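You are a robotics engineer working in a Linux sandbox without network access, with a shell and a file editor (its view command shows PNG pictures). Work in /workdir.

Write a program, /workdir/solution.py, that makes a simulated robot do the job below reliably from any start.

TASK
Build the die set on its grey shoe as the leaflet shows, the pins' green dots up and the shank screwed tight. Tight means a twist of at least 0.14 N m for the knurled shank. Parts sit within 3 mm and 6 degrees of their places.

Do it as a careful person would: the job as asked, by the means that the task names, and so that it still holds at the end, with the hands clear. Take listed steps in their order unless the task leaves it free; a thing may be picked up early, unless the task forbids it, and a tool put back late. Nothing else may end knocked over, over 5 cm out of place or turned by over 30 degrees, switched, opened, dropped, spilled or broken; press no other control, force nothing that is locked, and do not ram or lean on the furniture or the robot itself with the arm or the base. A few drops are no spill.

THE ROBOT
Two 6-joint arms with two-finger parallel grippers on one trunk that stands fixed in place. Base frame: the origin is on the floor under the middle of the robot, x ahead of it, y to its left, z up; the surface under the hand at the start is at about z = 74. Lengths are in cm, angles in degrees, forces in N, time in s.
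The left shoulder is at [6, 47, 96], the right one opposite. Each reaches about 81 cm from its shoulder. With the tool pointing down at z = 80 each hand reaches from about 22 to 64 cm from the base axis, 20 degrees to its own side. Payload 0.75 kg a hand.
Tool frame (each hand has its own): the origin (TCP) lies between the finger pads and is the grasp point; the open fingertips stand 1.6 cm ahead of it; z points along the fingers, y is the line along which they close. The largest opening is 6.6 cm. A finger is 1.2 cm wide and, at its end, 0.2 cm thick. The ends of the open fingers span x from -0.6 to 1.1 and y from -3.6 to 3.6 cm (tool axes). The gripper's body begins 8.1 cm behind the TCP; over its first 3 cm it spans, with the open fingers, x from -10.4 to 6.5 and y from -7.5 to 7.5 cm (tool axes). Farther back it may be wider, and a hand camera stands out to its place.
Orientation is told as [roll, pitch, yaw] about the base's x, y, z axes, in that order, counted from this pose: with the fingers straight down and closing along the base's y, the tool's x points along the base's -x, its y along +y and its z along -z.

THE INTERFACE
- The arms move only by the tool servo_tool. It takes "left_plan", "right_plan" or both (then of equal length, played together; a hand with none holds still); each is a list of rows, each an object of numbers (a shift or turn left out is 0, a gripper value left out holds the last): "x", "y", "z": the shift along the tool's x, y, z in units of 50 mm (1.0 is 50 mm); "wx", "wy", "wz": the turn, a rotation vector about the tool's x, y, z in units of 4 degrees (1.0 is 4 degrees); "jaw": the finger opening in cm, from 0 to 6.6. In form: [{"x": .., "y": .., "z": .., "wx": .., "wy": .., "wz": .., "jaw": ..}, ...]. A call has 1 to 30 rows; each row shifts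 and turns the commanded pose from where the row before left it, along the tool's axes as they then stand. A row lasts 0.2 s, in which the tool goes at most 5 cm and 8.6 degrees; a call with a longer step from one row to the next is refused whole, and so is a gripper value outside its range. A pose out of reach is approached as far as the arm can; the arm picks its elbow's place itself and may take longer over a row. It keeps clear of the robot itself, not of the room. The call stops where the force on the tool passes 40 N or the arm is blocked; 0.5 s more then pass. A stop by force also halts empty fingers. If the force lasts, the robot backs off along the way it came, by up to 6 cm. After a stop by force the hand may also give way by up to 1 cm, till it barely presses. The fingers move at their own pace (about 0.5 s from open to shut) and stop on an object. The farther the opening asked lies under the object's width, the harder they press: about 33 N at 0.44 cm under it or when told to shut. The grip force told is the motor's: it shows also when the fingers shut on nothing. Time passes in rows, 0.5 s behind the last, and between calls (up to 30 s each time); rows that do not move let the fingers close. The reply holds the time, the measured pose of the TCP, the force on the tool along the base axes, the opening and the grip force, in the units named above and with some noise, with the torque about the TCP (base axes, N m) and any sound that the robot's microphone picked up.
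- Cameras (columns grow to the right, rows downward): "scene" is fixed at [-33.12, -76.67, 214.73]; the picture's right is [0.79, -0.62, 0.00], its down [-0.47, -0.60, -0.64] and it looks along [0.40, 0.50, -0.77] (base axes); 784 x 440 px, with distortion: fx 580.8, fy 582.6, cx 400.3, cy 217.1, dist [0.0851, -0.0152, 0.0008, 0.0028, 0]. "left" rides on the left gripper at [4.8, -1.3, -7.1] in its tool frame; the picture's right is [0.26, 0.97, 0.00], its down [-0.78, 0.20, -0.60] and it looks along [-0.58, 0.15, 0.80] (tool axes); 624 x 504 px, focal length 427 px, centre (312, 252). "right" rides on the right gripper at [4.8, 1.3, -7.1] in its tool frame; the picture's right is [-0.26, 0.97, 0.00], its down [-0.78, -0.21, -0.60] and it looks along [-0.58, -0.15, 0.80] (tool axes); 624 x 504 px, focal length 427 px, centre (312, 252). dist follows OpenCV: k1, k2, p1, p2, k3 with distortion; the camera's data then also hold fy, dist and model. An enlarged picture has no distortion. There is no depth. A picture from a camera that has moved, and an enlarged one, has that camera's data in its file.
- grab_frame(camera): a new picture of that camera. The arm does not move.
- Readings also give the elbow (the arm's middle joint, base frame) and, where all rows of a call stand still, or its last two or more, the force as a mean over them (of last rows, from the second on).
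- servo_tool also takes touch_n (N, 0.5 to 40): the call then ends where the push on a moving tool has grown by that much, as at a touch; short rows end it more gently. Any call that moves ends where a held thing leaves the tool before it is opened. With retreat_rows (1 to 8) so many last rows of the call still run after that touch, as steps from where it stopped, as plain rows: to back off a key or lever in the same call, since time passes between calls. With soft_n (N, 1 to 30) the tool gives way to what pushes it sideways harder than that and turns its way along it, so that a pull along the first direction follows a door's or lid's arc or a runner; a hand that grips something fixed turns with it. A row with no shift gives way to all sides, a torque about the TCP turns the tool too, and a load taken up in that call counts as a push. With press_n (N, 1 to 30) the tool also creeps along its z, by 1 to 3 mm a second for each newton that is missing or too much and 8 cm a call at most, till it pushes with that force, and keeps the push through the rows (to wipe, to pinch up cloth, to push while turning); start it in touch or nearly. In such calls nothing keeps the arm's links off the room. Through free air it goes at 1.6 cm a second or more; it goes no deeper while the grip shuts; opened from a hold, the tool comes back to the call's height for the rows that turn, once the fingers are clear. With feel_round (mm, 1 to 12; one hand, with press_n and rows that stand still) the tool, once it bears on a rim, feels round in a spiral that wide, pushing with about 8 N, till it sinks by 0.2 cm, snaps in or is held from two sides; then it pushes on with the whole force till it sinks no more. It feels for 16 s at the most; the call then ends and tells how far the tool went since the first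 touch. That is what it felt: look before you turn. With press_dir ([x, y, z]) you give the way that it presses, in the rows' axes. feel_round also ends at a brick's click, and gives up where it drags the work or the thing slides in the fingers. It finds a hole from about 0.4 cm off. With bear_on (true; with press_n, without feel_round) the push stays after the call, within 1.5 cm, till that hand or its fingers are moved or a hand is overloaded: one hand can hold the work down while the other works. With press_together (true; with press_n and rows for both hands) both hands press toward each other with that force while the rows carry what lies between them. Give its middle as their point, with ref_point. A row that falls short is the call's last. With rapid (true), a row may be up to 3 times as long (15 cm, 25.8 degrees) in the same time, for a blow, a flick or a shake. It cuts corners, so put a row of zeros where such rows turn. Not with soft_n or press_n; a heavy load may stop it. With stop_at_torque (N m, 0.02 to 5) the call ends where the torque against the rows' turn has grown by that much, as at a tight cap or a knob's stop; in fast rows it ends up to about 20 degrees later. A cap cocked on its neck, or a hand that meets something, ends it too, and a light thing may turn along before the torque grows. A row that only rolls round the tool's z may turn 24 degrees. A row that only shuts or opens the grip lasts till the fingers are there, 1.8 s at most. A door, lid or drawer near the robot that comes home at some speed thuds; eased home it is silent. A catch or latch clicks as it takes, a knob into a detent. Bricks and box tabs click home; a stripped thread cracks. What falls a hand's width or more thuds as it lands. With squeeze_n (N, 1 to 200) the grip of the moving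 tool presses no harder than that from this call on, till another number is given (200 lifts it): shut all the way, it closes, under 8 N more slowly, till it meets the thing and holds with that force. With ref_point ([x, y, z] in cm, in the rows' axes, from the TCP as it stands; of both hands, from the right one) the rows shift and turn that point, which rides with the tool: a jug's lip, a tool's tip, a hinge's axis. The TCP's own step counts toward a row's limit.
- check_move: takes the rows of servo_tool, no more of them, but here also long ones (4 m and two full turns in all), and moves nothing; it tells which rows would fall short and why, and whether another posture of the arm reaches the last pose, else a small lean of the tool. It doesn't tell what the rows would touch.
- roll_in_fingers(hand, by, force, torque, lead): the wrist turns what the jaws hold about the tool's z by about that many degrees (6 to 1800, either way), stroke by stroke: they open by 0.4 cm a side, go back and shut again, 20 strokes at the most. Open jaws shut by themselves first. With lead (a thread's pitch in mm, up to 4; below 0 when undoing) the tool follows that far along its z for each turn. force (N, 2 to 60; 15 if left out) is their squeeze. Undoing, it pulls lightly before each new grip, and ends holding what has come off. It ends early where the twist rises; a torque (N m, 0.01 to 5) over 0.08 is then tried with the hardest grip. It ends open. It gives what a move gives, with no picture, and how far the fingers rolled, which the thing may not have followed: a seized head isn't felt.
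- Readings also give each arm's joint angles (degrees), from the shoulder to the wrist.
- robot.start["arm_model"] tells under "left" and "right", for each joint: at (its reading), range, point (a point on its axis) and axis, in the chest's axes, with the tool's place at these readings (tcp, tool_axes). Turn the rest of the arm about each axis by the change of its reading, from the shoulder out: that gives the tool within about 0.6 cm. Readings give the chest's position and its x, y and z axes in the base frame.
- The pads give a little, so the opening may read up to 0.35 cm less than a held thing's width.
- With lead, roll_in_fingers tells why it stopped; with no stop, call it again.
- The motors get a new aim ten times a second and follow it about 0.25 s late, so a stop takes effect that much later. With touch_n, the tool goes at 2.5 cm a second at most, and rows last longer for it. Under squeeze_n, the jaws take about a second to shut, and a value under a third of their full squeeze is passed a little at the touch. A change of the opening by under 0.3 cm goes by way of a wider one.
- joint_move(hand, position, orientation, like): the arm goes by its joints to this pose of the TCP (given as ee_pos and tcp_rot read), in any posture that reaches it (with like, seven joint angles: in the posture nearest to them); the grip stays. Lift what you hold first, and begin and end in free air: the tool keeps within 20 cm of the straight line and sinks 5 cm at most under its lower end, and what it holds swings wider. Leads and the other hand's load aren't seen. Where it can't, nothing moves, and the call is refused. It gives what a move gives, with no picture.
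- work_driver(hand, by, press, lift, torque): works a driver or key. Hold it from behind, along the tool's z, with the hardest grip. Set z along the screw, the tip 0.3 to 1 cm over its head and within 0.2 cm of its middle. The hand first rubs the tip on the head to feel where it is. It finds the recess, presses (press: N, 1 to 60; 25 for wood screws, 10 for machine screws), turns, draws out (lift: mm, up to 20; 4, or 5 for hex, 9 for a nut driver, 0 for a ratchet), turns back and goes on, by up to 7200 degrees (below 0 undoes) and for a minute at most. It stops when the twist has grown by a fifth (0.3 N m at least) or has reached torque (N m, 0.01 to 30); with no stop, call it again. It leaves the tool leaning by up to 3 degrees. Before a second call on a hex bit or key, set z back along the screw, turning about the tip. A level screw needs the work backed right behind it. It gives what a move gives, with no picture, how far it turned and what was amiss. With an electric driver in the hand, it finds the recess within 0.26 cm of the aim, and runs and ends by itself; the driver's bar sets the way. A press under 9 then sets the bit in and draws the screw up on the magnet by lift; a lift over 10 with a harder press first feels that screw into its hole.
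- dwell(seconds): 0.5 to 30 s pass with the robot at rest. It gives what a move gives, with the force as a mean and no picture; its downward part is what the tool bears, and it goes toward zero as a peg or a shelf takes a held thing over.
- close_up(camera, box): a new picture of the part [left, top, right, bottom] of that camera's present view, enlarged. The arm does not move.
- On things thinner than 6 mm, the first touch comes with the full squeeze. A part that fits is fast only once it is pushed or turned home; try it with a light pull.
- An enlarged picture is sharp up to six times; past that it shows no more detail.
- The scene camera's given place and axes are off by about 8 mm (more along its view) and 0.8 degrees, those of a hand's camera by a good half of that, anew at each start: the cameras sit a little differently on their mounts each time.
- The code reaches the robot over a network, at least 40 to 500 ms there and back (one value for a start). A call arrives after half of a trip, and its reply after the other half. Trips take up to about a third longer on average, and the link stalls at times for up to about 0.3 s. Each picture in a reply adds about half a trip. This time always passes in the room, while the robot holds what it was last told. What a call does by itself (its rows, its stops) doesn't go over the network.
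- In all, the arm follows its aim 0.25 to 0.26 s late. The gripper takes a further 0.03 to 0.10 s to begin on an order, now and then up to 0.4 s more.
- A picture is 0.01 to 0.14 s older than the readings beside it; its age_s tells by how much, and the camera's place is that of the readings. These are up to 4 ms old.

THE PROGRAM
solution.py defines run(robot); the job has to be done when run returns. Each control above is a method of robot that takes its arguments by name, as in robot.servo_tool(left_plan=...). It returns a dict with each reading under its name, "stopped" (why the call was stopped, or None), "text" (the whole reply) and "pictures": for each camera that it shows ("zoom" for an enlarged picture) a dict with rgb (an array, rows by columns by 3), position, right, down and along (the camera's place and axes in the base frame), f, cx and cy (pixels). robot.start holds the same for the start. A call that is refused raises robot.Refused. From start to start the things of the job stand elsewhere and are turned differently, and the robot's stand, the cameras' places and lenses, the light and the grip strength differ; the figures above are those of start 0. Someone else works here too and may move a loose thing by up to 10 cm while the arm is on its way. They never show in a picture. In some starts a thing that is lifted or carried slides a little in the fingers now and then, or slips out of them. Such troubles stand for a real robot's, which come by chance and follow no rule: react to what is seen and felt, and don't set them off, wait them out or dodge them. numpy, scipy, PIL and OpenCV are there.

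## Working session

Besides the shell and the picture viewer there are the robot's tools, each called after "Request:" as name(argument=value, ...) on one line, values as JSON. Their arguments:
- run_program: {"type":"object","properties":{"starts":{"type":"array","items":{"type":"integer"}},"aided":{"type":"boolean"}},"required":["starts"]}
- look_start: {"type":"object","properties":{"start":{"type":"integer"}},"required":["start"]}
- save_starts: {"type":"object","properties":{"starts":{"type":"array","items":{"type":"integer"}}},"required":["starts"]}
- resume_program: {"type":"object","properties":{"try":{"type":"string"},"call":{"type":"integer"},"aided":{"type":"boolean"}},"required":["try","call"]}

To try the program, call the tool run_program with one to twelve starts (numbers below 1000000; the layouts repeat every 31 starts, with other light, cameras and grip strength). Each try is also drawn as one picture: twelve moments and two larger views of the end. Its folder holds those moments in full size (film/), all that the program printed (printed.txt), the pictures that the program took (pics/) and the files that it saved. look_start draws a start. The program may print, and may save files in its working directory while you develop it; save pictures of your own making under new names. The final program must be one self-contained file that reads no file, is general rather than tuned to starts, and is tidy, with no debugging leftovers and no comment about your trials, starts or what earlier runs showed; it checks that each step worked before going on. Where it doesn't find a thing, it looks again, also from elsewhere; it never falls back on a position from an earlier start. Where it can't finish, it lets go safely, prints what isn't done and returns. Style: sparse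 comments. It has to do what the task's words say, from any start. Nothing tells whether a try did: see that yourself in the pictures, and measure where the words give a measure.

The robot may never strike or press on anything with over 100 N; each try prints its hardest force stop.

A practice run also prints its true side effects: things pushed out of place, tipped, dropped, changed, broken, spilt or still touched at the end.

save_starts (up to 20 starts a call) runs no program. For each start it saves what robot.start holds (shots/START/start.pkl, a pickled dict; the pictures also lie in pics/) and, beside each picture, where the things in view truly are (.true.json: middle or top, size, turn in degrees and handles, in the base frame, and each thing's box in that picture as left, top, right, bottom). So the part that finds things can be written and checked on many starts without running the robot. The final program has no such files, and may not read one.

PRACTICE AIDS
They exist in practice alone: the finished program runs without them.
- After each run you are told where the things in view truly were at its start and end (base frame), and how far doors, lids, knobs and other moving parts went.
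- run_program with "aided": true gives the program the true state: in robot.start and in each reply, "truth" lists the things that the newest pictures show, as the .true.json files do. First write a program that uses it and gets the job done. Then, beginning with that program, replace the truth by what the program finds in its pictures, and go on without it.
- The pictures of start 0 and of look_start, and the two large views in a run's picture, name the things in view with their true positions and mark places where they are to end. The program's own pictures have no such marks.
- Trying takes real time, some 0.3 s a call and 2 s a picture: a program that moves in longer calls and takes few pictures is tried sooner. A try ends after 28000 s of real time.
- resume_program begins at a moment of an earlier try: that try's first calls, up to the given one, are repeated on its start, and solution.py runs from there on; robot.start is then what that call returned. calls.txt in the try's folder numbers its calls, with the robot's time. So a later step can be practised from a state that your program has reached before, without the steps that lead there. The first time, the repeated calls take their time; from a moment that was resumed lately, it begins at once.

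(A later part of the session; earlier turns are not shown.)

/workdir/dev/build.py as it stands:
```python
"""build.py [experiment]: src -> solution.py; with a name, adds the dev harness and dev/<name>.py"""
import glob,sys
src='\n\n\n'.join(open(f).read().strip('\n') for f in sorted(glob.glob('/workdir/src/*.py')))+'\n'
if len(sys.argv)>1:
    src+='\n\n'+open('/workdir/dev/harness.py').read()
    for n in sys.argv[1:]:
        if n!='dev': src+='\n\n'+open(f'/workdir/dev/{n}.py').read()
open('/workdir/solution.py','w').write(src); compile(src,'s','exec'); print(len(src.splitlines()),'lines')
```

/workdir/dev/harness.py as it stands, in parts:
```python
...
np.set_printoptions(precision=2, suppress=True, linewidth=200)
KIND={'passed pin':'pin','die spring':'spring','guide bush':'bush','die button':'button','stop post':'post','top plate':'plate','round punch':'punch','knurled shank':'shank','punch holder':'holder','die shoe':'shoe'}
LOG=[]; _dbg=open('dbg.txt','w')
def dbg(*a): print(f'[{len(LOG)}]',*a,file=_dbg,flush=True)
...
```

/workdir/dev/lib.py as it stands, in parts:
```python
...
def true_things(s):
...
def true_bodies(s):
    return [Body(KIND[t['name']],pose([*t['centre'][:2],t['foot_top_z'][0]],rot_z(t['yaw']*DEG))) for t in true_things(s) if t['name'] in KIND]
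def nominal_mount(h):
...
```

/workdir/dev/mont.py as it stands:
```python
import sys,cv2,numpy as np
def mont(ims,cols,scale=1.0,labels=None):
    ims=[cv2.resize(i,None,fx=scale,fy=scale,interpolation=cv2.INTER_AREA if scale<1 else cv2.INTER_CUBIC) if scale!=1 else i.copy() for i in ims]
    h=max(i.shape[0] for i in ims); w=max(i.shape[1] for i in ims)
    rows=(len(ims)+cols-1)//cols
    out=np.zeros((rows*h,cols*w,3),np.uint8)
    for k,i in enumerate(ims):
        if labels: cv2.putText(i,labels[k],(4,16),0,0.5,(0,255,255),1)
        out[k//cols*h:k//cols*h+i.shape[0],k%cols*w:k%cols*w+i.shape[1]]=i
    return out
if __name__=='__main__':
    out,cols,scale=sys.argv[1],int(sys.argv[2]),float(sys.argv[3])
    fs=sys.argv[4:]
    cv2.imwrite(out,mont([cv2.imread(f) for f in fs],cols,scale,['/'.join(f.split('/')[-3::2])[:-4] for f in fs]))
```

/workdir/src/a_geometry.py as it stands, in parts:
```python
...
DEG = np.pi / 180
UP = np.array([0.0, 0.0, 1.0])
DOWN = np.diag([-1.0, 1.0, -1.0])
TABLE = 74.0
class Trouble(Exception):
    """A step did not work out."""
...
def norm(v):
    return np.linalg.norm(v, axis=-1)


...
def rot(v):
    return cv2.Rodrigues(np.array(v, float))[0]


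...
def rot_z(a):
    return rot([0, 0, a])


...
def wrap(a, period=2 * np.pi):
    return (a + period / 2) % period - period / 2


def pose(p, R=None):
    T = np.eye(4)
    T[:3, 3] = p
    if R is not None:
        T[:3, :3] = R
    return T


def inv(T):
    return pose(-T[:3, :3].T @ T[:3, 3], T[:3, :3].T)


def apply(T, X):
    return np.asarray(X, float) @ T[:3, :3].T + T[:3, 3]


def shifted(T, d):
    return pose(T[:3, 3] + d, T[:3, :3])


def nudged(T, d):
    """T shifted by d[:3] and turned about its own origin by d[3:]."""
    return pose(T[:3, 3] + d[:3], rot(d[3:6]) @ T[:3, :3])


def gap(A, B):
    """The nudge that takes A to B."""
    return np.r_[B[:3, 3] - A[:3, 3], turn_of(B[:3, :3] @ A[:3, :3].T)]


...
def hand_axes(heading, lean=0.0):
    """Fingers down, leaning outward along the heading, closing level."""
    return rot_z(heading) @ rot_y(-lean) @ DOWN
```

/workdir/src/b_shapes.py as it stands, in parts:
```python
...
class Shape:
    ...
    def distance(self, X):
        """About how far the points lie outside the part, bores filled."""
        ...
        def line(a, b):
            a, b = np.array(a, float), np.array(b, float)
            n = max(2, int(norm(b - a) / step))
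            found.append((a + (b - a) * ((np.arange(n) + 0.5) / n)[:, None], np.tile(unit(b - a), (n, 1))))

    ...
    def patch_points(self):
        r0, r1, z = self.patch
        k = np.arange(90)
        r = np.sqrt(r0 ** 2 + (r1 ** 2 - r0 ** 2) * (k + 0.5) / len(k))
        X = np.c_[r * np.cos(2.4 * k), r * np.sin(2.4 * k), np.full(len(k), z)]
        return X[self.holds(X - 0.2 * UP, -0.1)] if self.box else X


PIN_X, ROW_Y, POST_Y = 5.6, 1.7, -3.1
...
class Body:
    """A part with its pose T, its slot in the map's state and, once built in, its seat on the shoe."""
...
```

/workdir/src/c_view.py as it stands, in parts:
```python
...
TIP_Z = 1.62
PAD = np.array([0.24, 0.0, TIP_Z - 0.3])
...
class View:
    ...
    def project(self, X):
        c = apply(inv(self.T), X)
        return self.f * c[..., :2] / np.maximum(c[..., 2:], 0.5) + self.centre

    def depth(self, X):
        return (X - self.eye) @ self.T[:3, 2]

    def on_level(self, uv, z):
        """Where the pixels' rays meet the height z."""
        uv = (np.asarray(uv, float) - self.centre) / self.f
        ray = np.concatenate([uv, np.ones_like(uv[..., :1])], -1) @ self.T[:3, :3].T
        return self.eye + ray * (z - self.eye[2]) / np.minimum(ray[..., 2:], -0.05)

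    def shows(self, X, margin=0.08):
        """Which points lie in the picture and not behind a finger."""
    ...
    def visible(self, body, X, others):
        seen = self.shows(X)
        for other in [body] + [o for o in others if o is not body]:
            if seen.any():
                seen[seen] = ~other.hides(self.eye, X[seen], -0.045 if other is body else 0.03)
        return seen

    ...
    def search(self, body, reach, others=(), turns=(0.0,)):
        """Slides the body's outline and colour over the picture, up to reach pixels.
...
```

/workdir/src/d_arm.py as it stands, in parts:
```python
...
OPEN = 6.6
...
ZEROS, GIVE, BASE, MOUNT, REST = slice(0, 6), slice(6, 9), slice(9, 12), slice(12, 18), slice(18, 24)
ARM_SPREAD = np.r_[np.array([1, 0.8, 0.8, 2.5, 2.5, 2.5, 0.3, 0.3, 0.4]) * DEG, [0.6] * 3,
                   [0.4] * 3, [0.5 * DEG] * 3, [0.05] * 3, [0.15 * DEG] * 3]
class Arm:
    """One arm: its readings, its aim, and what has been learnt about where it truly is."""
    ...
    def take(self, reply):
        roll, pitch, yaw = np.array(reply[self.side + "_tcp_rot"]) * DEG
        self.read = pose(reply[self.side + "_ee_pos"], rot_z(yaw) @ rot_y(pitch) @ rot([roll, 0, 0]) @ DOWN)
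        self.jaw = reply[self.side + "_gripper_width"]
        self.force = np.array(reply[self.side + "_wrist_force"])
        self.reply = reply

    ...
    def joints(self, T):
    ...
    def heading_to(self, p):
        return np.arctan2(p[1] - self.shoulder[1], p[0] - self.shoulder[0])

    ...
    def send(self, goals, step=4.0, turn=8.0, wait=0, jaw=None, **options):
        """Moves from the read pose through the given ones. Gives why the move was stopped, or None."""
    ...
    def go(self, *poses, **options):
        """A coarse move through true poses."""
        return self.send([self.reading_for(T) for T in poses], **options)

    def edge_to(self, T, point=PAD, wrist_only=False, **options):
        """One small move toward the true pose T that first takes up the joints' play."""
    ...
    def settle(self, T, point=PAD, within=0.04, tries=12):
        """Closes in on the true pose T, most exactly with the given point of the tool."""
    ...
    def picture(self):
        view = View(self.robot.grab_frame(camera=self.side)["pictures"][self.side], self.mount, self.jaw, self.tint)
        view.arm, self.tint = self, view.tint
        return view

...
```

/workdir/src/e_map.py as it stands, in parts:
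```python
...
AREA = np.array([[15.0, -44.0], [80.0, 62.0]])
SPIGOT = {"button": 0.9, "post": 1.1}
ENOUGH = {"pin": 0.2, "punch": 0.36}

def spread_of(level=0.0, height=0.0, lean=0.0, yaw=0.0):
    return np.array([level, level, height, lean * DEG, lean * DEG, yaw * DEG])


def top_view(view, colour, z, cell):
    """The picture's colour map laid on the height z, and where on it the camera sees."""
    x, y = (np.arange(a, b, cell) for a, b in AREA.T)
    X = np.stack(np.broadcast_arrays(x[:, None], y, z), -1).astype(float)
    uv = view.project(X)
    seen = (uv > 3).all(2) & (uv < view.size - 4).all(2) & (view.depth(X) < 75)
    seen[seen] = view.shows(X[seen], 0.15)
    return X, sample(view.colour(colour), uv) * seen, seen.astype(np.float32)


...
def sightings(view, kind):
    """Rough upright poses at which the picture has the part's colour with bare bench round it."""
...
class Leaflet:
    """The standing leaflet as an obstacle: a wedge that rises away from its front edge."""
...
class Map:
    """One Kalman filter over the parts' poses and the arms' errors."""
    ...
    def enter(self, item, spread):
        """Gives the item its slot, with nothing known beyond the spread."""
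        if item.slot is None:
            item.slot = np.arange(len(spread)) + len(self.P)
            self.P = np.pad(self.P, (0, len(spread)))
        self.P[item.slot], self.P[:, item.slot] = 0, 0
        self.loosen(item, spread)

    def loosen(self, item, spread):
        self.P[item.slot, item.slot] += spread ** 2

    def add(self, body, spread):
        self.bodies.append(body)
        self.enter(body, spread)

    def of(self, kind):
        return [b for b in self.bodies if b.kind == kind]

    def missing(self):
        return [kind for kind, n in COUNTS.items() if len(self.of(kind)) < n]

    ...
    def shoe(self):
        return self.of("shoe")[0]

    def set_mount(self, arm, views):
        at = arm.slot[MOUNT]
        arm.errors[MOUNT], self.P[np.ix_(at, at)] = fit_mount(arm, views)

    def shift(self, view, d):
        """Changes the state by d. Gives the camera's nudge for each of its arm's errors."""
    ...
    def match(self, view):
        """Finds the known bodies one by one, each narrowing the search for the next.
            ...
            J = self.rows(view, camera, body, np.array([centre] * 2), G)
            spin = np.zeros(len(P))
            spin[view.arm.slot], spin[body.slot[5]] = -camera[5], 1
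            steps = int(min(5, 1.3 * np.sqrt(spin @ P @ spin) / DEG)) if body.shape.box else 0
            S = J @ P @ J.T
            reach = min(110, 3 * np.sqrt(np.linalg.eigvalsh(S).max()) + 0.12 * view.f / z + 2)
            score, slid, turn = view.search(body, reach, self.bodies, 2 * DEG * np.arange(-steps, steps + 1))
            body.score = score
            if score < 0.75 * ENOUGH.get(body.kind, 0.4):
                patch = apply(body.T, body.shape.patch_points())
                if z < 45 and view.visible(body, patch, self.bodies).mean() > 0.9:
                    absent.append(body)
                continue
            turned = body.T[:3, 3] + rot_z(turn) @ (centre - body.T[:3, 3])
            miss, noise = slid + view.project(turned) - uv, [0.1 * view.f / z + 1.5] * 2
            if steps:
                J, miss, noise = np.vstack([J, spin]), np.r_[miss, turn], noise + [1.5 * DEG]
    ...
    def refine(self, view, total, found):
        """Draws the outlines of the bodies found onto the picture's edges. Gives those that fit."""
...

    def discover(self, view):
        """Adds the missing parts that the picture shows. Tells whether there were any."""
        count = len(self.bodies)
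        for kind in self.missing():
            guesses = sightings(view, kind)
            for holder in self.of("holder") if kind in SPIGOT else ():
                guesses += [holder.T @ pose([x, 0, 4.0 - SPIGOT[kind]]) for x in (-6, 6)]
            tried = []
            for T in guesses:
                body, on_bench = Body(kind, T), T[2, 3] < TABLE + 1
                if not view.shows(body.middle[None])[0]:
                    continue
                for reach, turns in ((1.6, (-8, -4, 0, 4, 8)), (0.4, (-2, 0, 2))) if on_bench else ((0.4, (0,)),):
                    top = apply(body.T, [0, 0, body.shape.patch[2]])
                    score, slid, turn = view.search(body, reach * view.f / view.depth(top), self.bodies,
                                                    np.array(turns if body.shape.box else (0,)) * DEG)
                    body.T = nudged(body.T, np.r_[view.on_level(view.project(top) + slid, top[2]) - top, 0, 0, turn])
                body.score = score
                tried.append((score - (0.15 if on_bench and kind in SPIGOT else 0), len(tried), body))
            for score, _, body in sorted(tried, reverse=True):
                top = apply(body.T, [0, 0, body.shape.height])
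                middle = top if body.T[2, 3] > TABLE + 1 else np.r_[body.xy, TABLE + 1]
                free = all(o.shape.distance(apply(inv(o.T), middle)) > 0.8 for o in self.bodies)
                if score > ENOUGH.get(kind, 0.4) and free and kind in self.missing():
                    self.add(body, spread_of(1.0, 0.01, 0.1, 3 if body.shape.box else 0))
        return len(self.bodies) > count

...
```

```bash
cd /workdir && cat runs/010_start6[23]/dbg.txt; cat >> dev/lib.py <<'EOF'
def unpack(r):
    if r.get('pictures'): r={**r,'pictures':{k:{**p,'rgb':cv2.imdecode(p['rgb'],1)} for k,p in r['pictures'].items()}}
    return r
def load(run):
    D=pickle.load(open(f'/workdir/runs/{run}/log.pkl','rb')); return unpack(D['start']),D['log']
class Fake:
    def __init__(s,start): s.start=start
EOF
cat > dev/jl.py <<'EOF'
"""jl.py run a b: joint-space commanded vs went"""
from lib import *
st,L=load(sys.argv[1]); arms={h:Arm(Fake(st),h) for h in ('left','right')}
np.set_printoptions(precision=2,suppress=True,linewidth=200,formatter={'float':lambda x:f'{x:5.2f}'})
for i,(n,k,r) in enumerate(L):
    if n!='servo_tool':
        if 'left_ee_pos' in r: [a.take(r) for a in arms.values()]
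        continue
    h='left' if 'left_plan' in k else 'right'; a=arms[h]; T0=a.read; T=T0
    for w in k[h+'_plan']: T=T@pose([5*w.get(c,0) for c in 'xyz'],rot([4*DEG*w.get('w'+c,0) for c in 'xyz']))
    a.take(r)
    if int(sys.argv[2])<=i+1<=int(sys.argv[3]): print(i+1,(a.joints(T)-a.joints(T0))/DEG,(a.joints(a.read)-a.joints(T0))/DEG,a.read[:3,3],np.rint(a.force).astype(int))
EOF
python3 dev/jl.py 010_start63 14 50
```

```text
[13] GO [ 0.09  0.04 -0.69  1.19  0.44 -0.77] 0 [-24.57  26.1   89.41  -1.    63.59   0.07]
[16] SETTLE 0 True 3 [-0.01 -0.01  0.02 -0.32  0.26 -0.18]
[22] SETTLE 2 True 6 [ 0.03 -0.01  0.15 -0.04 -0.09  0.22]
[25] SETTLE 2.5 True 3 [ 0.01 -0.03  0.1  -0.08 -0.18  0.12]
[26] SETTLE 3 True 1 [-0.02  0.01 -0.01 -0.04 -0.31 -0.28]
[28] GO [-0.41  0.26 -1.42  0.74  1.43  0.35] 0 [-34.24  25.18  89.25   0.21  63.97   0.27]
[32] SETTLE 0 True 4 [ 0.03 -0.01  0.16 -0.11 -0.16  0.05]
[36] SETTLE 2 True 4 [ 0.03 -0.02  0.15 -0.19 -0.11 -0.05]
[48] SETTLE 2.5 False 12 [-0.    0.02  0.26  0.08 -0.06  0.25]
[49] SETTLE 3 True 1 [-0.01 -0.01 -0.07  0.08 -0.06  0.05]
[62] GO [ 0.41 -0.04 -0.56 -1.39 -0.31  0.52] 0 [24.49 25.85 89.63  1.55 64.23 -0.59]
[65] SETTLE 0 True 3 [ 0.01 -0.01 -0.15 -0.22  0.01 -0.17]
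[74] SETTLE 2 True 9 [-0.01 -0.04 -0.13  0.08 -0.18 -0.07]
[76] SETTLE 2.5 True 2 [ 0.02  0.01 -0.05  0.13 -0.05  0.03]
[77] SETTLE 3 True 1 [ 0.01 -0.01 -0.07  0.26 -0.32 -0.07]
[79] GO [-0.32 -0.29 -1.4  -0.81  1.01 -0.3 ] 0 [34.19 25.04 89.06  0.12 64.6  -0.36]
[81] SETTLE 0 True 2 [-0.03 -0.   -0.04 -0.17  0.25 -0.3 ]
[93] SETTLE 2 False 12 [ 0.03 -0.   -0.09 -0.27 -0.31 -0.  ]
[96] SETTLE 2.5 True 3 [ 0.03 -0.01 -0.07  0.03 -0.22 -0.1 ]
[100] SETTLE 3 True 4 [-0.03  0.02  0.05  0.16  0.11  0.4 ]
[13] GO [ 0.05  0.21 -0.74  1.22  0.27 -0.55] 0 [-48.85  23.55  93.03  -0.67  62.32  -0.14]
[20] SETTLE 0 True 7 [ 0.01  0.   -0.04 -0.23 -0.34 -0.16]
[25] SETTLE 2 True 5 [-0.02  0.01  0.05 -0.02 -0.28  0.14]
[29] SETTLE 2.5 True 4 [-0.01  0.    0.1   0.07  0.07 -0.26]
[32] SETTLE 3 True 3 [ 0.01 -0.03  0.08  0.22  0.06  0.24]
[34] GO [-0.01  0.22 -0.79  0.53  0.34 -0.02] 0 [-38.78  34.31  76.37  -0.21  68.72   0.  ]
[36] SETTLE 0 True 2 [ 0.   -0.03  0.11 -0.09  0.2   0.07]
[40] SETTLE 2 True 4 [-0.01 -0.01  0.01 -0.14 -0.01  0.47]
[51] SETTLE 2.5 True 11 [ 0.   -0.01 -0.06  0.03 -0.28  0.07]
[53] SETTLE 3 True 2 [ 0.01  0.02  0.04 -0.02  0.14 -0.02]
[66] GO [-0.13 -0.51 -0.82 -1.93  0.37  0.66] 0 [48.77 23.56 92.37  1.11 62.36 -0.04]
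[69] SETTLE 0 True 3 [0.02 0.01 0.02 0.06 0.22 0.08]
[81] SETTLE 2 False 12 [-0.08 -0.02  0.13 -0.01  0.14  0.27]
[85] SETTLE 2.5 True 4 [ 0.01  0.02  0.1  -0.14 -0.01  0.08]
[95] SETTLE 3 True 10 [ 0.02  0.    0.05 -0.15  0.13  0.08]
[97] GO [-0.06  0.2  -0.94 -0.84  0.09  0.24] 0 [38.17 33.69 76.6   0.65 69.11 -0.56]
[109] SETTLE 0 False 12 [-0.11  0.14  0.17 -0.05  0.22  0.44]
[117] SETTLE 2 True 8 [-0.01  0.03  0.09 -0.23 -0.19  0.04]
[129] SETTLE 2.5 False 12 [-0.01 -0.08 -0.22  0.42 -0.05 -0.06]
[131] SETTLE 3 True 2 [-0.02  0.03 -0.01  0.    0.    0.34]
14 [-0.05  1.05  0.03  0.67  0.02  0.20] [-0.03  0.89  0.62  0.89 -0.81  0.36] [31.88 17.46 89.74] [ 0 -2  4]
15 [-0.02  0.16 -1.11 -0.45  1.04 -0.45] [ 0.05  0.45 -0.60 -0.34  0.75 -0.09] [31.86 17.38 89.71] [-5  6 -1]
16 [-0.11 -1.21 -0.00  0.25  0.08 -0.07] [-0.05 -0.05 -0.27  0.00  0.32 -0.05] [31.87 17.32 89.87] [ 1 -1 -4]
17 [-0.00  0.00  0.00  0.07  0.14  0.03] [ 0.00 -0.02 -0.02  0.00  0.03 -0.00] [31.87 17.32 89.89] [ 4 -6 -2]
18 [-0.00  0.00  0.00  0.06  0.14  0.03] [ 0.00 -0.02 -0.02  0.00  0.03 -0.00] [31.87 17.32 89.91] [ 5 -6 -2]
19 [-0.00  0.00  0.00  0.06  0.14  0.03] [ 0.04  0.00 -0.04  0.34  0.34 -0.11] [31.91 17.48 89.93] [ 2 -3 -4]
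20 [ 0.00  0.00  0.00 -0.60 -0.31  0.36] [-0.03 -0.01 -0.01 -0.34 -0.08  0.02] [31.84 17.37 89.94] [ 3 -3 -2]
21 [-0.04  2.59  2.30  0.25 -4.03  0.05] [-0.03  1.08  2.07 -0.12 -4.05  0.44] [31.82 17.31 88.25] [ 1 -1  4]
22 [-0.01  0.56 -0.29  0.23  0.02 -0.68] [-0.00  0.84  0.06  0.00 -0.10 -0.30] [31.74 17.40 87.65] [-3  4  2]
23 [-0.01 -1.18 -0.41  0.23  0.21 -0.07] [ 0.03  0.01 -0.35  0.35  0.24 -0.06] [31.92 17.38 87.80] [ 0 -2 -5]
24 [ 0.00  0.00  0.00 -0.42  0.10  0.10] [ 0.08 -0.07  0.04 -0.35 -0.07 -0.04] [31.89 17.34 87.83] [ 2 -3 -3]
25 [-0.00  0.00 -0.00 -0.02  0.14  0.46] [-0.00 -0.01 -0.03  0.00  0.14  0.40] [31.87 17.36 87.85] [ 1  1 -5]
26 [-0.11  1.17  1.02  0.45 -1.26 -0.68] [-0.24  0.20  0.12  0.59 -0.82 -1.04] [32.00 17.23 87.66] [ 1 -1  3]
27 [ 0.27  0.09  0.44 -0.58 -0.23  0.96] [ 0.05  0.04  0.43 -0.36 -0.27  0.84] [31.83 17.32 87.44] [ 0 -1  4]
28 [ 0.00  0.00 -0.00  0.35  0.17 -0.61] [ 0.05  0.04  0.17  0.00  0.19 -0.15] [31.74 17.48 87.34] [-2  2  1]
29 [-0.00  0.00  0.00  0.03 -0.42 -0.06] [ 0.03  0.08 -0.03 -0.00 -0.45 -0.27] [31.86 17.37 87.30] [1 0 2]
30 [-0.01  0.53  0.32  0.00 -0.56  0.54] [-0.01  0.28  0.34  0.24 -0.62  0.26] [31.88 17.44 86.96] [ 0 -1  5]
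31 [-0.00 -0.00  0.00 -0.46 -0.07 -0.01] [ 0.02  0.01  0.14 -0.36 -0.15  0.32] [31.79 17.41 86.89] [-1  1  2]
32 [-0.00  0.00 -0.00  0.11 -0.23 -0.57] [ 0.05  0.08  0.03 -0.00 -0.21  0.05] [31.84 17.40 86.82] [ 2 -2  3]
33 [-0.07 -6.47 -7.73  0.12 14.40 -0.38] [ 0.40 -5.96 -6.05  0.01 13.61 -0.43] [31.65 18.03 93.73] [ 2 -1 -4]
34 [ 9.78 13.56 -12.72  0.11 -2.24  0.07] [ 9.65 12.89 -13.25 -0.11 -1.64 -0.01] [41.45 18.43 90.69] [-5  6  0]
35 [ 0.13  0.68  1.04  0.22 -0.60  0.15] [-0.01  0.69  0.16 -0.11 -0.54  0.03] [41.45 18.37 90.07] [0 0 4]
36 [ 0.14 -0.02  0.38  0.32 -0.06  0.06] [ 0.08 -0.04  0.63  0.54 -0.40 -0.02] [41.44 18.68 89.79] [0 0 2]
37 [ 0.06  1.55  1.38 -0.44 -2.81  0.09] [ 0.04  1.64  1.00 -0.33 -2.24  0.17] [41.41 18.61 88.01] [0 0 3]
38 [-0.00  0.00 -0.00  0.39 -0.01 -0.26] [-0.01 -0.02  0.13  0.11 -0.12 -0.46] [41.40 18.65 87.96] [ 0 -1  3]
39 [ 0.00 -0.00  0.00  0.09 -0.14  0.58] [-0.01 -0.00 -0.01  0.11  0.12  0.14] [41.39 18.69 87.97] [-3  2  2]
40 [ 0.00  0.00  0.00  0.00 -0.20  0.12] [ 0.02 -0.00  0.17  0.00 -0.47  0.62] [41.45 18.66 87.89] [ 1 -2  2]
41 [ 0.03  0.34  0.68 -0.23 -0.90 -0.69] [-0.00  0.16  0.57 -0.11 -0.83 -0.15] [41.38 18.67 87.49] [ 1 -1  3]
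42 [-0.00  0.00 -0.00  0.11 -0.16 -0.30] [-0.02  0.18  0.06 -0.11 -0.04 -0.57] [41.31 18.66 87.32] [-3  3  3]
43 [ 0.00 -0.00  0.00  0.24 -0.30  0.51] [ 0.03  0.06  0.05  0.33 -0.01  0.18] [41.36 18.78 87.25] [-5  5  1]
44 [-0.00  0.00  0.00 -0.37 -0.41  0.11] [-0.03  0.06 -0.10 -0.11 -0.76 -0.08] [41.57 18.54 87.25] [ 1 -1  2]
45 [-0.00  0.00  0.00  0.02  0.71  0.11] [ 0.02 -0.02  0.20 -0.11  0.62  0.17] [41.30 18.73 87.17] [-2  1  0]
46 [ 0.04 -0.47 -0.86 -0.00  0.12  0.07] [ 0.14 -0.08 -0.13 -0.00 -0.10  0.14] [41.46 18.74 87.29] [-2  1 -2]
47 [ 0.00  0.00  0.00 -0.36 -0.24  0.19] [-0.03  0.04 -0.30 -0.00 -0.04 -0.03] [41.59 18.61 87.40] [-3  3 -2]
48 [-0.00  0.00  0.00 -0.17  0.55  0.10] [ 0.01  0.02 -0.14 -0.67  0.12  0.40] [41.49 18.43 87.45] [ 0 -1 -2]
49 [ 0.00  0.00 -0.00  0.70  0.49 -0.57] [-0.01 -0.06  0.07  0.34  0.38 -0.06] [41.42 18.61 87.46] [ 1 -1 -2]
50 [ 0.00  0.00 -0.00  0.16  0.02 -0.24] [ 0.07  0.00 -0.03  0.44  0.02 -0.62] [41.55 18.76 87.47] [ 1  0 -2]
```

```bash
cd /workdir && cat > src/f_plan.py <<'EOF'
# ---------------------------------------------------------------- planning

# For each part: how high on it the fingertips end, and its width there.
GRIPS = {"button": (1.15, 3.0), "post": (1.8, 1.8), "pin": (4.6, 2.2), "spring": (0.9, 3.4), "bush": (0.9, 3.0),
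         "plate": (0.4, 5.0), "punch": (4.0, 1.8), "shank": (1.2, 3.6)}
ALL_TURNS = np.arange(0, 360, 10) * DEG


def grip_for(kind, lean):
    """The part's pose in a tool that leans so much about its closing line."""
    R = hand_axes(0, lean)
    height = GRIPS[kind][0] + 0.3 * np.cos(lean) + 0.48 * abs(np.sin(lean))
    return inv(pose(height * UP - R @ PAD, R))


def opening_for(kind):
    return min(OPEN, GRIPS[kind][1] + 1.6)


def hand_balls(arm, jaw):
    """The hand as balls (x, y, z, r) in its own axes, with the margin that each is to keep."""
    balls = [(x, side * (jaw / 2 + y), TIP_Z - d, 0.05 + 0.1 * d)
             for d in (0, 0.8, 1.6, 2.5, 3.5, 4.5, 6, 7.5) for side in (1, -1)
             for x in np.linspace(-0.25 - 0.362 * d, 0.72 + 0.225 * d, 3) for y in (0.1 * d, 0.22 + 0.44 * d)]
    balls += [(x, y, -8.3, 1.0) for x in (-3, -1, 1, 2.5) for y in np.linspace(-7.5, 7.5, 11)]
    return np.array(balls + [(5.4, -1.4 * arm.sign, -8, 2.4), (-8.3, 0, -11.5, 4.5), (0, 0, -20, 6)])


def room_for(world, X, ignore):
    """How far each point is from the bench and all that stands on it."""
    gaps = [b.shape.distance(apply(inv(b.T), X)) for b in world.bodies if b is not ignore]
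    return np.min(gaps + [X[:, 2] - TABLE, world.leaflet.distance(X) - 0.5], axis=0)


def stance(world, arm, body, T, grip, turns=ALL_TURNS):
    """The cost and the turn about the part's axis with which the arm best holds the part at T."""
    balls, best = hand_balls(arm, opening_for(body.kind)), (np.inf, 0.0)
    for turn in turns:
        tool = T @ pose(0, rot_z(turn)) @ inv(grip)
        askew = abs(wrap(np.arctan2(-tool[0, 1], tool[1, 1]) - arm.heading_to(T[:3, 3]))) / DEG
        if askew > 115 or 0.12 * askew > best[0]:
            continue
        spare = min(arm.spare(tool), arm.spare(shifted(tool, 7 * UP)))
        if spare > 0:
            room = room_for(world, apply(tool, balls[:, :3]), body) - balls[:, 3]
            cost = 0.12 * askew + 3 * max(0, 5 - spare) + 25 * max(0, (np.minimum(balls[:, 3], 0.6) - room).max())
            if room.min() > 0 and cost < best[0]:
                best = (cost, turn)
    return best


class Carry:
    """The cheapest way found for one arm to take a part from one pose to another."""

    def __init__(self, world, arm, body, source, goal, turns):
        self.arm, self.goal, self.cost = arm, goal, np.inf
        for lean in range(0, 53, 4):
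            cost = lean + 0.02 * lean ** 2
            grip = grip_for(body.kind, lean * DEG)
            for T in (source, goal):
                if cost < self.cost:
                    cost += stance(world, arm, body, T, grip, turns)[0]
            if cost < self.cost:
                self.cost, self.grip, self.lean = cost, grip, lean


def turns_of(body):
    return (0.0, np.pi) if body.shape.box else ALL_TURNS
EOF
cat > dev/plan_all.py <<'EOF'
from lib import *
STEPS=[("button",(0,ROW_Y,1.6)),("post",(0,POST_Y,1.4)),("pin",(PIN_X,ROW_Y,.5)),("pin",(-PIN_X,ROW_Y,.5)),("spring",(PIN_X,ROW_Y,2.5)),("spring",(-PIN_X,ROW_Y,2.5)),("bush",(PIN_X,ROW_Y,4.7)),("bush",(-PIN_X,ROW_Y,4.7)),("plate",(0,ROW_Y,5.2)),("punch",(0,ROW_Y,3.76)),("shank",(0,ROW_Y,7.3))]
for s in range(31):
    st=pickle.load(open(f'shots/{s}/start.pkl','rb')); arms=[Arm(Fake(st),h) for h in ('left','right')]; M=Map(arms)
    for b in true_bodies(s): M.add(b,spread_of())
    L=Leaflet.__new__(Leaflet); L.T=None
    for t in true_things(s):
        if t['name']=='leaflet':
            y=wrap(t['yaw']*DEG,np.pi/2); L.T=pose([*t['centre'][:2],74],rot_z(y))@pose([-9,0,0])
    M.leaflet=L; out=[]; t0=time.time()
    for kind,seat in STEPS:
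        c=[b for b in M.of(kind) if b.seat is None]
        if not c: out.append('?'); continue
        b=max(c,key=lambda b:norm(b.middle-arms[0].shoulder)); goal=M.shoe.T@pose(seat)
        cs=[Carry(M,a,b,b.T,goal,turns_of(b)) for a in arms]
        out.append(kind[:3]+':'+'/'.join(f'{c.lean:2d}' if c.cost<1e9 else '--' for c in cs)); b.seat=pose(seat); b.T=goal
    print(f'{s:2d}',' '.join(out),'L' if L.T is not None else '',round(time.time()-t0,1))
EOF
python3 dev/plan_all.py
```

```text
 0 but: 8/36 pos:40/24 pin: 4/-- pin: 0/-- spr: 0/24 spr: 0/-- bus: 4/-- bus: 0/52 pla:--/-- pun:32/36 sha:--/36 L 3.5
 1 but: 8/32 pos:36/24 pin:12/-- pin: 0/-- spr:44/52 spr: 0/-- bus: 4/-- bus: 0/-- pla:--/-- pun:32/36 sha: 8/36  3.2
 2 but: 0/24 pos:20/20 pin:16/-- pin: 0/40 spr:12/12 spr: 0/-- bus: 0/-- bus: 0/-- pla:--/32 pun: 0/28 sha:--/28 L 2.2
 3 but:16/44 pos:44/36 pin:52/32 pin:24/-- spr:12/-- spr: 0/-- bus:12/-- bus: 0/-- pla:--/-- pun:--/44 sha:32/44  3.9
 4 but:20/36 pos:52/24 pin:20/-- pin: 0/-- spr:16/-- spr: 0/-- bus: 4/-- bus: 0/48 pla:--/44 pun:40/36 sha: 0/44  2.6
 5 but: 0/40 pos:24/32 pin: 8/-- pin: 0/-- spr: 4/24 spr: 0/-- bus: 0/-- bus: 0/-- pla:--/44 pun: 0/40 sha:--/40 L 2.6
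 6 but: 0/24 pos:24/20 pin: 0/20 pin: 0/-- spr: 0/-- spr: 0/-- bus: 4/-- bus: 0/-- pla:--/32 pun: 0/28 sha: 0/--  2.2
 7 but: 0/20 pos:16/12 pin: 0/-- pin: 0/32 spr: 0/-- spr: 0/-- bus: 0/-- bus: 0/-- pla:28/24 pun:40/20 sha: 4/48 L 2.7
 8 but: 0/36 pos:24/24 pin: 4/-- pin: 0/52 spr: 0/-- spr: 0/-- bus: 4/-- bus: 0/-- pla:28/44 pun:--/36 sha:--/36 L 3.8
 9 but:24/36 pos:--/24 pin: 4/-- pin: 0/-- spr: 0/48 ? bus: 4/-- bus: 0/-- pla:--/44 pun:12/-- sha:16/36 L 3.2
10 but: 0/40 pos:16/32 pin: 4/-- pin: 0/-- spr: 0/-- spr: 0/-- bus: 0/24 bus: 0/-- pla:--/-- pun:40/40 sha:12/40 L 4.0
11 but: 0/40 pos:20/32 pin: 8/24 pin: 0/-- spr: 0/-- spr: 0/-- bus: 0/-- bus: 0/-- pla:--/48 pun: 0/40 sha: 0/40  3.4
12 but: 0/40 pos:20/32 pin: 0/-- pin: 0/-- spr:16/24 spr: 0/-- bus: 0/-- bus: 0/-- pla:--/-- pun: 0/40 sha:16/40  4.0
13 but:20/24 pos:--/20 pin:24/16 pin: 0/48 spr:16/24 spr: 0/-- bus: 0/-- bus: 0/40 pla:--/32 pun: 0/-- sha: 0/28  3.1
14 but:16/44 pos:52/36 pin:24/-- pin: 0/-- spr:12/28 spr: 0/-- bus:12/-- bus: 0/-- pla:--/-- pun:--/44 sha:--/44 L 5.1
15 but: 0/40 pos:20/32 pin:16/24 pin: 0/-- spr: 0/-- spr: 0/-- bus: 0/-- bus: 0/-- pla:--/48 pun: 0/40 sha: 0/40 L 3.6
16 but: 0/40 pos:16/32 pin: 4/-- pin: 0/-- spr: 0/24 spr: 0/-- bus: 0/-- bus: 0/-- pla: 0/-- pun:12/40 sha:32/40 L 3.5
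17 but: 8/20 pos:40/12 pin: 0/-- pin: 0/-- spr: 0/44 spr: 0/48 bus: 0/ 8 ? pla:40/24 pun:28/20 sha:--/20 L 2.6
18 but: 0/40 pos:32/32 pin: 0/-- pin: 0/-- spr: 0/-- spr: 0/-- bus: 0/24 bus: 0/-- pla:--/44 pun: 0/40 sha:28/40 L 2.4
19 but:16/36 pos:44/24 pin: 4/-- pin: 0/-- spr:16/-- spr: 0/-- bus: 4/24 bus: 0/-- pla:--/-- pun:--/36 sha: 0/36 L 2.5
20 but: 4/40 pos:24/32 pin: 4/-- pin: 0/-- spr: 0/-- spr: 0/-- bus: 0/-- bus: 0/-- pla:--/-- pun: 0/40 sha: 8/40  2.3
21 but: 0/24 pos: 0/20 pin: 0/-- pin: 0/-- spr: 4/-- spr: 0/-- bus: 0/16 bus: 0/-- pla:--/32 pun:--/28 sha:28/28 L 2.6
22 but:12/36 pos:36/24 pin:20/20 pin:12/-- spr: 0/-- spr: 0/-- bus: 4/-- bus: 0/-- pla:--/44 pun: 4/36 sha: 0/36  2.3
23 but: 4/36 pos:36/24 pin:32/40 pin: 8/52 spr: 0/-- spr: 0/-- bus: 4/24 bus: 0/-- pla:--/-- pun: 0/36 sha:16/36 L 2.8
24 but: 8/40 pos:32/32 pin: 0/-- pin: 0/-- spr:28/24 spr: 0/-- bus: 0/-- bus: 0/-- pla: 0/48 pun: 8/40 sha:--/40 L 3.3
25 but: 0/40 pos:16/32 pin:12/40 pin: 0/-- spr: 0/36 spr: 0/-- bus: 0/-- bus: 0/-- pla:44/48 pun:40/40 sha: 0/40 L 3.1
26 but:20/36 pos:48/24 pin: 4/-- pin: 0/-- spr:36/20 spr: 0/-- bus: 4/-- bus: 0/-- pla:--/-- pun:28/36 sha:--/-- L 3.6
27 but:16/36 pos:44/24 pin: 4/-- pin: 0/52 spr: 0/-- spr: 0/-- bus: 4/-- bus: 0/-- pla:--/44 pun: 0/36 sha:--/36 L 3.8
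28 but:12/36 pos:44/24 pin:12/-- pin: 8/-- spr: 0/-- spr: 0/-- bus: 4/-- bus: 0/48 pla:--/44 pun: 8/36 sha: 0/-- L 3.5
29 but: 0/40 pos: 8/32 pin: 0/-- pin: 0/-- spr: 8/40 spr: 0/-- bus: 0/-- ? pla:28/48 pun: 0/40 sha:--/40  3.1
30 but:16/40 pos:36/32 pin: 0/24 pin: 0/-- spr: 0/-- spr: 0/-- bus: 0/32 bus: 0/-- pla: 0/-- pun:--/40 sha: 8/-- L 3.2
```

```bash
cd /workdir && python3 - <<'EOF'
def sub(path,a,b,n=1):
    s=open(path).read(); assert s.count(a)>=1,(path,a); open(path,'w').write(s.replace(a,b) if n==0 else s.replace(a,b,n))
p='src/e_map.py'
sub(p,'ENOUGH = {"pin": 0.2, "punch": 0.36}','''# The score of a plain match, for the parts whose outlines are faint.
PLAIN = {"pin": 0.5, "punch": 0.7, "shank": 0.65, "button": 0.7}''')
sub(p,'''def top_view(''','''def quality(body):
    return body.score / PLAIN.get(body.kind, 0.75)


def top_view(''')
sub(p,'if score < 0.75 * ENOUGH.get(body.kind, 0.4):','if quality(body) < 0.4:')
s=open(p).read()
a=s.index('    def discover('); 
s=s[:a]+'''    def discover(self, view, enough):
        """Adds the missing parts that the picture shows well enough, and gives them."""
        count = len(self.bodies)
        for kind in self.missing():
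            guesses = sightings(view, kind) if kind not in SPIGOT or enough < 0.7 else []
            for holder in self.of("holder") if kind in SPIGOT else ():
                guesses += [holder.T @ pose([x, 0, 4.0 - SPIGOT[kind]]) for x in (-6, 6)]
            tried = []
            for T in guesses:
                body, on_bench = Body(kind, T), T[2, 3] < TABLE + 1
                if not view.shows(body.middle[None])[0]:
                    continue
                for reach, turns in ((1.6, (-8, -4, 0, 4, 8)), (0.4, (-2, 0, 2))) if on_bench else ((0.6, (0,)),):
                    top = apply(body.T, [0, 0, body.shape.patch[2]])
                    body.score, slid, turn = view.search(body, reach * view.f / view.depth(top), self.bodies,
                                                         np.array(turns if body.shape.box else (0,)) * DEG)
                    body.T = nudged(body.T, np.r_[view.on_level(view.project(top) + slid, top[2]) - top, 0, 0, turn])
                patch = apply(body.T, body.shape.patch_points())
                if view.visible(body, patch, self.bodies).mean() > (0.6 if body.shape.box else 0.85):
                    tried.append((quality(body) - (0.2 if on_bench and kind in SPIGOT else 0), len(tried), body))
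            for merit, _, body in sorted(tried, reverse=True):
                top = apply(body.T, [0, 0, body.shape.height])
                middle = top if body.T[2, 3] > TABLE + 1 else np.r_[body.xy, TABLE + 1]
                free = all(o.shape.distance(apply(inv(o.T), middle)) > 0.8 for o in self.bodies)
                if merit > enough and free and kind in self.missing():
                    self.add(body, spread_of(1.0, 0.01, 0.1, 3 if body.shape.box else 0))
        return self.bodies[count:]

    def update(self, view, enough=0.75):
        """Takes in a picture. Gives the bodies that it shows."""
        arm = view.arm
        moved = gap(arm.looked_from, view.told)
        keep, at = np.exp(-0.05 - norm(moved[:3]) / 12 - norm(moved[3:])), arm.slot[REST]
        arm.looked_from = view.told
        arm.errors[REST] *= keep
        self.P[at] *= keep
        self.P[:, at] *= keep
        self.P[at, at] += (1 - keep ** 2) * ARM_SPREAD[REST] ** 2
        for body in self.bodies:
            self.loosen(body, SLIDE if body is arm.held else spread_of(0.015, yaw=0.05 if body.shape.box else 0))
        total, found, absent = self.match(view)
        new = self.discover(view, enough)
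        if new:
            self.shift(view, -np.pad(total, (0, len(self.P) - len(total))))
            total, found, absent = self.match(view)
        view.absent, found = absent, self.refine(view, total, found)
        self.bodies = [b for b in self.bodies if b not in new or b in found and b.fit > 0.65 * enough]
        return found
'''
s=s.replace('''SPIGOT = {''','''SLIDE = np.array([0.1, 0.02, 0.1, 0.5 * DEG, 2 * DEG, 0.5 * DEG])
SPIGOT = {''')
open(p,'w').write(s)
EOF
cat > src/g_job.py <<'EOF'
# ---------------------------------------------------------------- the job

# The leaflet's steps: the part, its seat on the shoe and the heights at which its foot has to find a way in.
STEPS = [("button", (0, ROW_Y, 1.6), (2.5,)), ("post", (0, POST_Y, 1.4), (2.5,))]
STEPS += [(kind, (x, ROW_Y, z), (entry,)) for kind, z, entry in (("pin", 0.5, 2.5), ("spring", 2.5, 7.7), ("bush", 4.7, 7.7))
          for x in (PIN_X, -PIN_X)]
STEPS += [("plate", (0, ROW_Y, 5.2), (7.7, 6.7)), ("punch", (0, ROW_Y, 3.76), (7.5,)), ("shank", (0, ROW_Y, 7.3), (8.7,))]
SAFE = TABLE + 14.0
PARK = (27, 45, 108)
SURVEY = {"left": [(26, 42), (42, 38), (42, 14), (26, 16)], "right": [(26, -24), (42, -22), (36, -6), (24, -2)]}


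class Job:
    def __init__(self, robot):
        self.robot = robot
        self.arms = [Arm(robot, "left"), Arm(robot, "right")]
        self.world = Map(self.arms)
        self.out = None

    def park(self, arm):
        high = pose([*arm.tool[:2, 3], max(arm.tool[2, 3], 100)], arm.tool[:3, :3])
        arm.go(high, pose(np.array(PARK) * [1, arm.sign, 1], DOWN))

    def take_turn(self, arm):
        """Clears the bench for this arm."""
        if self.out not in (None, arm):
            self.park(self.out)
        self.out = arm

    def look(self, arm, **options):
        self.view = arm.picture()
        return self.world.update(self.view, **options)

    def survey(self):
        views = []
        for arm in self.arms:
            self.park(arm)
        for arm in self.arms:
            self.take_turn(arm)
            own = []
            for xy in SURVEY[arm.side]:
                arm.go(pose([*xy, 104], hand_axes(-15 * DEG * arm.sign, -15 * DEG)), wait=1, jaw=OPEN)
                own.append(arm.picture())
                if len(own) == 2:
                    arm.send([], wait=3, jaw=3.5)
                    self.world.set_mount(arm, [own[-1], arm.picture()])
            for view in own:
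                self.world.update(view)
            views += own
        self.world.leaflet = Leaflet(views)

    def travel(self, arm, T, **options):
        """Goes up, across and down to the pose."""
        self.take_turn(arm)
        level = SAFE + (GRIPS[arm.held.kind][0] if arm.held else 0)
        ends = [pose([*end[:2, 3], max(end[2, 3], level)], end[:3, :3]) for end in (arm.tool, T)]
        if arm.go(*ends, T, **options):
            raise Trouble("the arm was stopped on its way")

    def holding_pose(self, arm, body, T, grip):
        cost, turn = stance(self.world, arm, body, T, grip, turns_of(body))
        if cost == np.inf:
            raise Trouble(f"the {body.kind} is out of reach")
        return pose(0, rot_z(turn))

    def pick(self, arm, body, grip):
        turn = self.holding_pose(arm, body, body.T, grip)
        over = body.shape.height - GRIPS[body.kind][0]

        def above(height):
            return shifted(body.T @ turn @ inv(grip), height * UP)

        self.travel(arm, above(over + 6), jaw=opening_for(body.kind), wait=1)
        self.look(arm)
        arm.settle(above(over + 1.2), within=0.25)
        if body not in self.look(arm):
            raise Trouble(f"the {body.kind} is not where it was")
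        arm.settle(above(0.5), within=0.15)
        arm.settle(above(0), within=0.08)
        dbg('at grasp', gap(arm.tool, above(0)) * [1, 1, 1, 57, 57, 57])
        arm.send([], wait=4, jaw=0.0)
        dbg('grasped', body.kind, arm.jaw, arm.reply[arm.side + "_finger_force"], gap(arm.tool, above(0)) * [1, 1, 1, 57, 57, 57])
        arm.held, arm.grip = body, inv(arm.tool) @ body.T @ turn
        arm.grip[1, 3] = 0
        self.world.enter(body, SLIDE)
        arm.go(shifted(arm.tool, 2.5 * UP), shifted(arm.tool, 5 * UP), step=1.0, wait=1)
        before = arm.grip
        self.look(arm)
        dbg('grip', arm.jaw, gap(grip, before) * [1, 1, 1, 57, 57, 57], gap(grip, arm.grip) * [1, 1, 1, 57, 57, 57])
EOF
cat > dev/x_try.py <<'EOF'
K57=np.array([1,1,1,57.3,57.3,57.3])
def tru(job,body,T):
    c=[t for t in job.robot.truth or [] if KIND.get(t['name'])==body.kind]; sh=[t for t in job.robot.start['truth'] if t['name']=='die shoe'][0]
    sh=([t for t in job.robot.truth or [] if t['name']=='die shoe'] or [sh])[0]
    if not c: return 'not in truth'
    t=min(c,key=lambda t:norm(np.array(t['centre'])-T[:3,3])); return t['centre'],t['foot_top_z'],t['tilt'],t['yaw'],'shoe',sh['centre'],sh['yaw']
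def place(job,arm,body,seat,entries):
    W=job.world; turn=job.holding_pose(arm,body,W.shoe.T@pose(seat),arm.grip)
    at=lambda z: W.shoe.T@pose([*seat[:2],z])@turn@inv(arm.grip)
    def where(): 
        T=inv(W.shoe.T@pose([*seat[:2],0]))@arm.tool@arm.grip; return T[:3,3],T[:2,2]*57.3,np.rint(arm.force),arm.jaw
    job.travel(arm,at(entries[0]+4),wait=1); g=arm.grip
    job.look(arm); dbg('grip change',gap(g,arm.grip)*K57)
    arm.settle(at(entries[0]+1.0),arm.grip[:3,3],within=.15); g=arm.grip; dbg(where())
    job.look(arm); dbg('grip change',gap(g,arm.grip)*K57,where())
    for e in entries:
        arm.settle(at(e+.3),arm.grip[:3,3],within=.05); dbg('entry',where())
        for z in np.arange(e-.3,max(seat[2]-.7,e-2 if e==entries[-1] else e-.4),-.4):
            arm.edge_to(at(z),arm.grip[:3,3],step=.2); dbg('down',round(z,2),where())
    if entries[-1]-seat[2]>1.5:
        for z in (seat[2]+.1,seat[2]-.3):
            arm.edge_to(at(z),arm.grip[:3,3],step=.4); dbg('down',round(z,2),where())
    job.look(arm); dbg('seated?',where(),tru(job,body,body.T))
    arm.send([],wait=4,jaw=opening_for(body.kind)); dbg('open',where())
    arm.held=None; body.seat=pose(seat)
    arm.go(shifted(arm.tool,9*UP),step=2,wait=1); job.look(arm); dbg('TRUE',tru(job,body,body.T))
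def main(robot):
    job=Job(robot); job.survey(); W=job.world; dbg('missing',W.missing(),[(b.kind,b.xy) for b in W.bodies])
    for kind,seat,entries in STEPS:
        b=max([b for b in W.of(kind) if b.seat is None],key=lambda b:norm(b.middle-job.arms[0].shoulder))
        c=min([Carry(W,a,b,b.T,W.shoe.T@pose(seat),turns_of(b)) for a in job.arms],key=lambda c:c.cost)
        dbg('=====',kind,c.arm.side,c.lean)
        job.pick(c.arm,b,c.grip); place(job,c.arm,b,seat,entries)
EOF
python3 dev/build.py x_try
```

```text
1114 lines
```

Request:
run_program(starts=[47], aided=true)

```text
start 47: the program ran to its end; ended at 653 s after 465 calls; force stops 2, the hardest at 44 N; side effects: none; picture: runs/011_start47/film.png
truly, at the start (base frame, cm): passed pin middle [58.9, 20.1, 77.6], turned 167.0 degrees; die spring middle [29.2, 12.1, 75.1], turned -21.0 degrees; guide bush middle [22.6, 21.8, 75.0], turned -163.0 degrees; passed pin middle [28.8, 22.6, 77.6], turned 164.0 degrees; die spring middle [44.3, 34.3, 75.1], turned 129.0 degrees; guide bush middle [54.9, 34.4, 75.0], turned 172.0 degrees; die button middle [29.8, 0.5, 78.1], turned -87.0 degrees; stop post middle [30.4, -11.5, 78.6], turned -87.0 degrees; top plate middle [51.4, 17.9, 75.1], turned -77.0 degrees; round punch middle [46.6, -0.8, 76.4], turned 1.0 degrees; knurled shank middle [41.2, -12.2, 76.4], turned -64.0 degrees; punch holder middle [30.1, -5.5, 76.0], turned -87.0 degrees; die shoe middle [40.1, 15.5, 75.2], turned -90.0 degrees; leaflet middle [73.6, 11.0, 87.3], turned -92.0 degrees
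truly, at the end (base frame, cm): passed pin middle [41.8, 9.8, 78.1], turned 150.0 degrees; die spring middle [41.9, 9.9, 77.6], turned -6.0 degrees; guide bush middle [22.6, 21.8, 75.0], turned -163.0 degrees; passed pin middle [41.9, 21.1, 78.1], turned 174.0 degrees; die spring middle [41.9, 21.0, 77.6], turned 107.0 degrees; guide bush middle [41.8, 9.8, 79.7], turned 134.0 degrees; stop post middle [37.0, 15.5, 77.1], turned -67.0 degrees; top plate middle [42.1, 15.4, 80.2], turned -92.0 degrees; knurled shank middle [42.1, 15.6, 83.5], turned -44.0 degrees; die shoe middle [40.1, 15.5, 75.2], turned -90.0 degrees; punch holder middle [29.8, -4.5, 76.0], turned -89.0 degrees; spool carton middle [30.6, -45.5, 75.6], turned -87.0 degrees; leaflet middle [73.6, 11.0, 87.3], turned -92.0 degrees; card box left inner wall middle [36.6, -57.6, 74.1], turned to 0.0 degrees (shut 90.0, open 0.0); card box left wall top middle [36.6, -61.0, 74.1], turned to 0.0 degrees (shut 90.0, open 0.0); card box left front ear middle [26.9, -65.0, 74.1], turned to 0.0 degrees (shut 90.0, open 0.0)
truly, parts that move: card box left inner wall turns from 90 (shut) to 0 (open) degrees: 0 at the start, 0 to 0 on the way, 0 at the end; card box left back ear turns from 90 (shut) to 0 (open) degrees: 0 at the start, 0 to 0 on the way, 0 at the end; card box left outer wall turns from 90 (shut) to 0 (open) degrees: 0 at the start, 0 to 0 on the way, 0 at the end; card box left wall top turns from 90 (shut) to 0 (open) degrees: 0 at the start, 0 to 0 on the way, 0 at the end; card box left front ear turns from 90 (shut) to 0 (open) degrees: 0 at the start, 0 to 0 on the way, 0 at the end
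```

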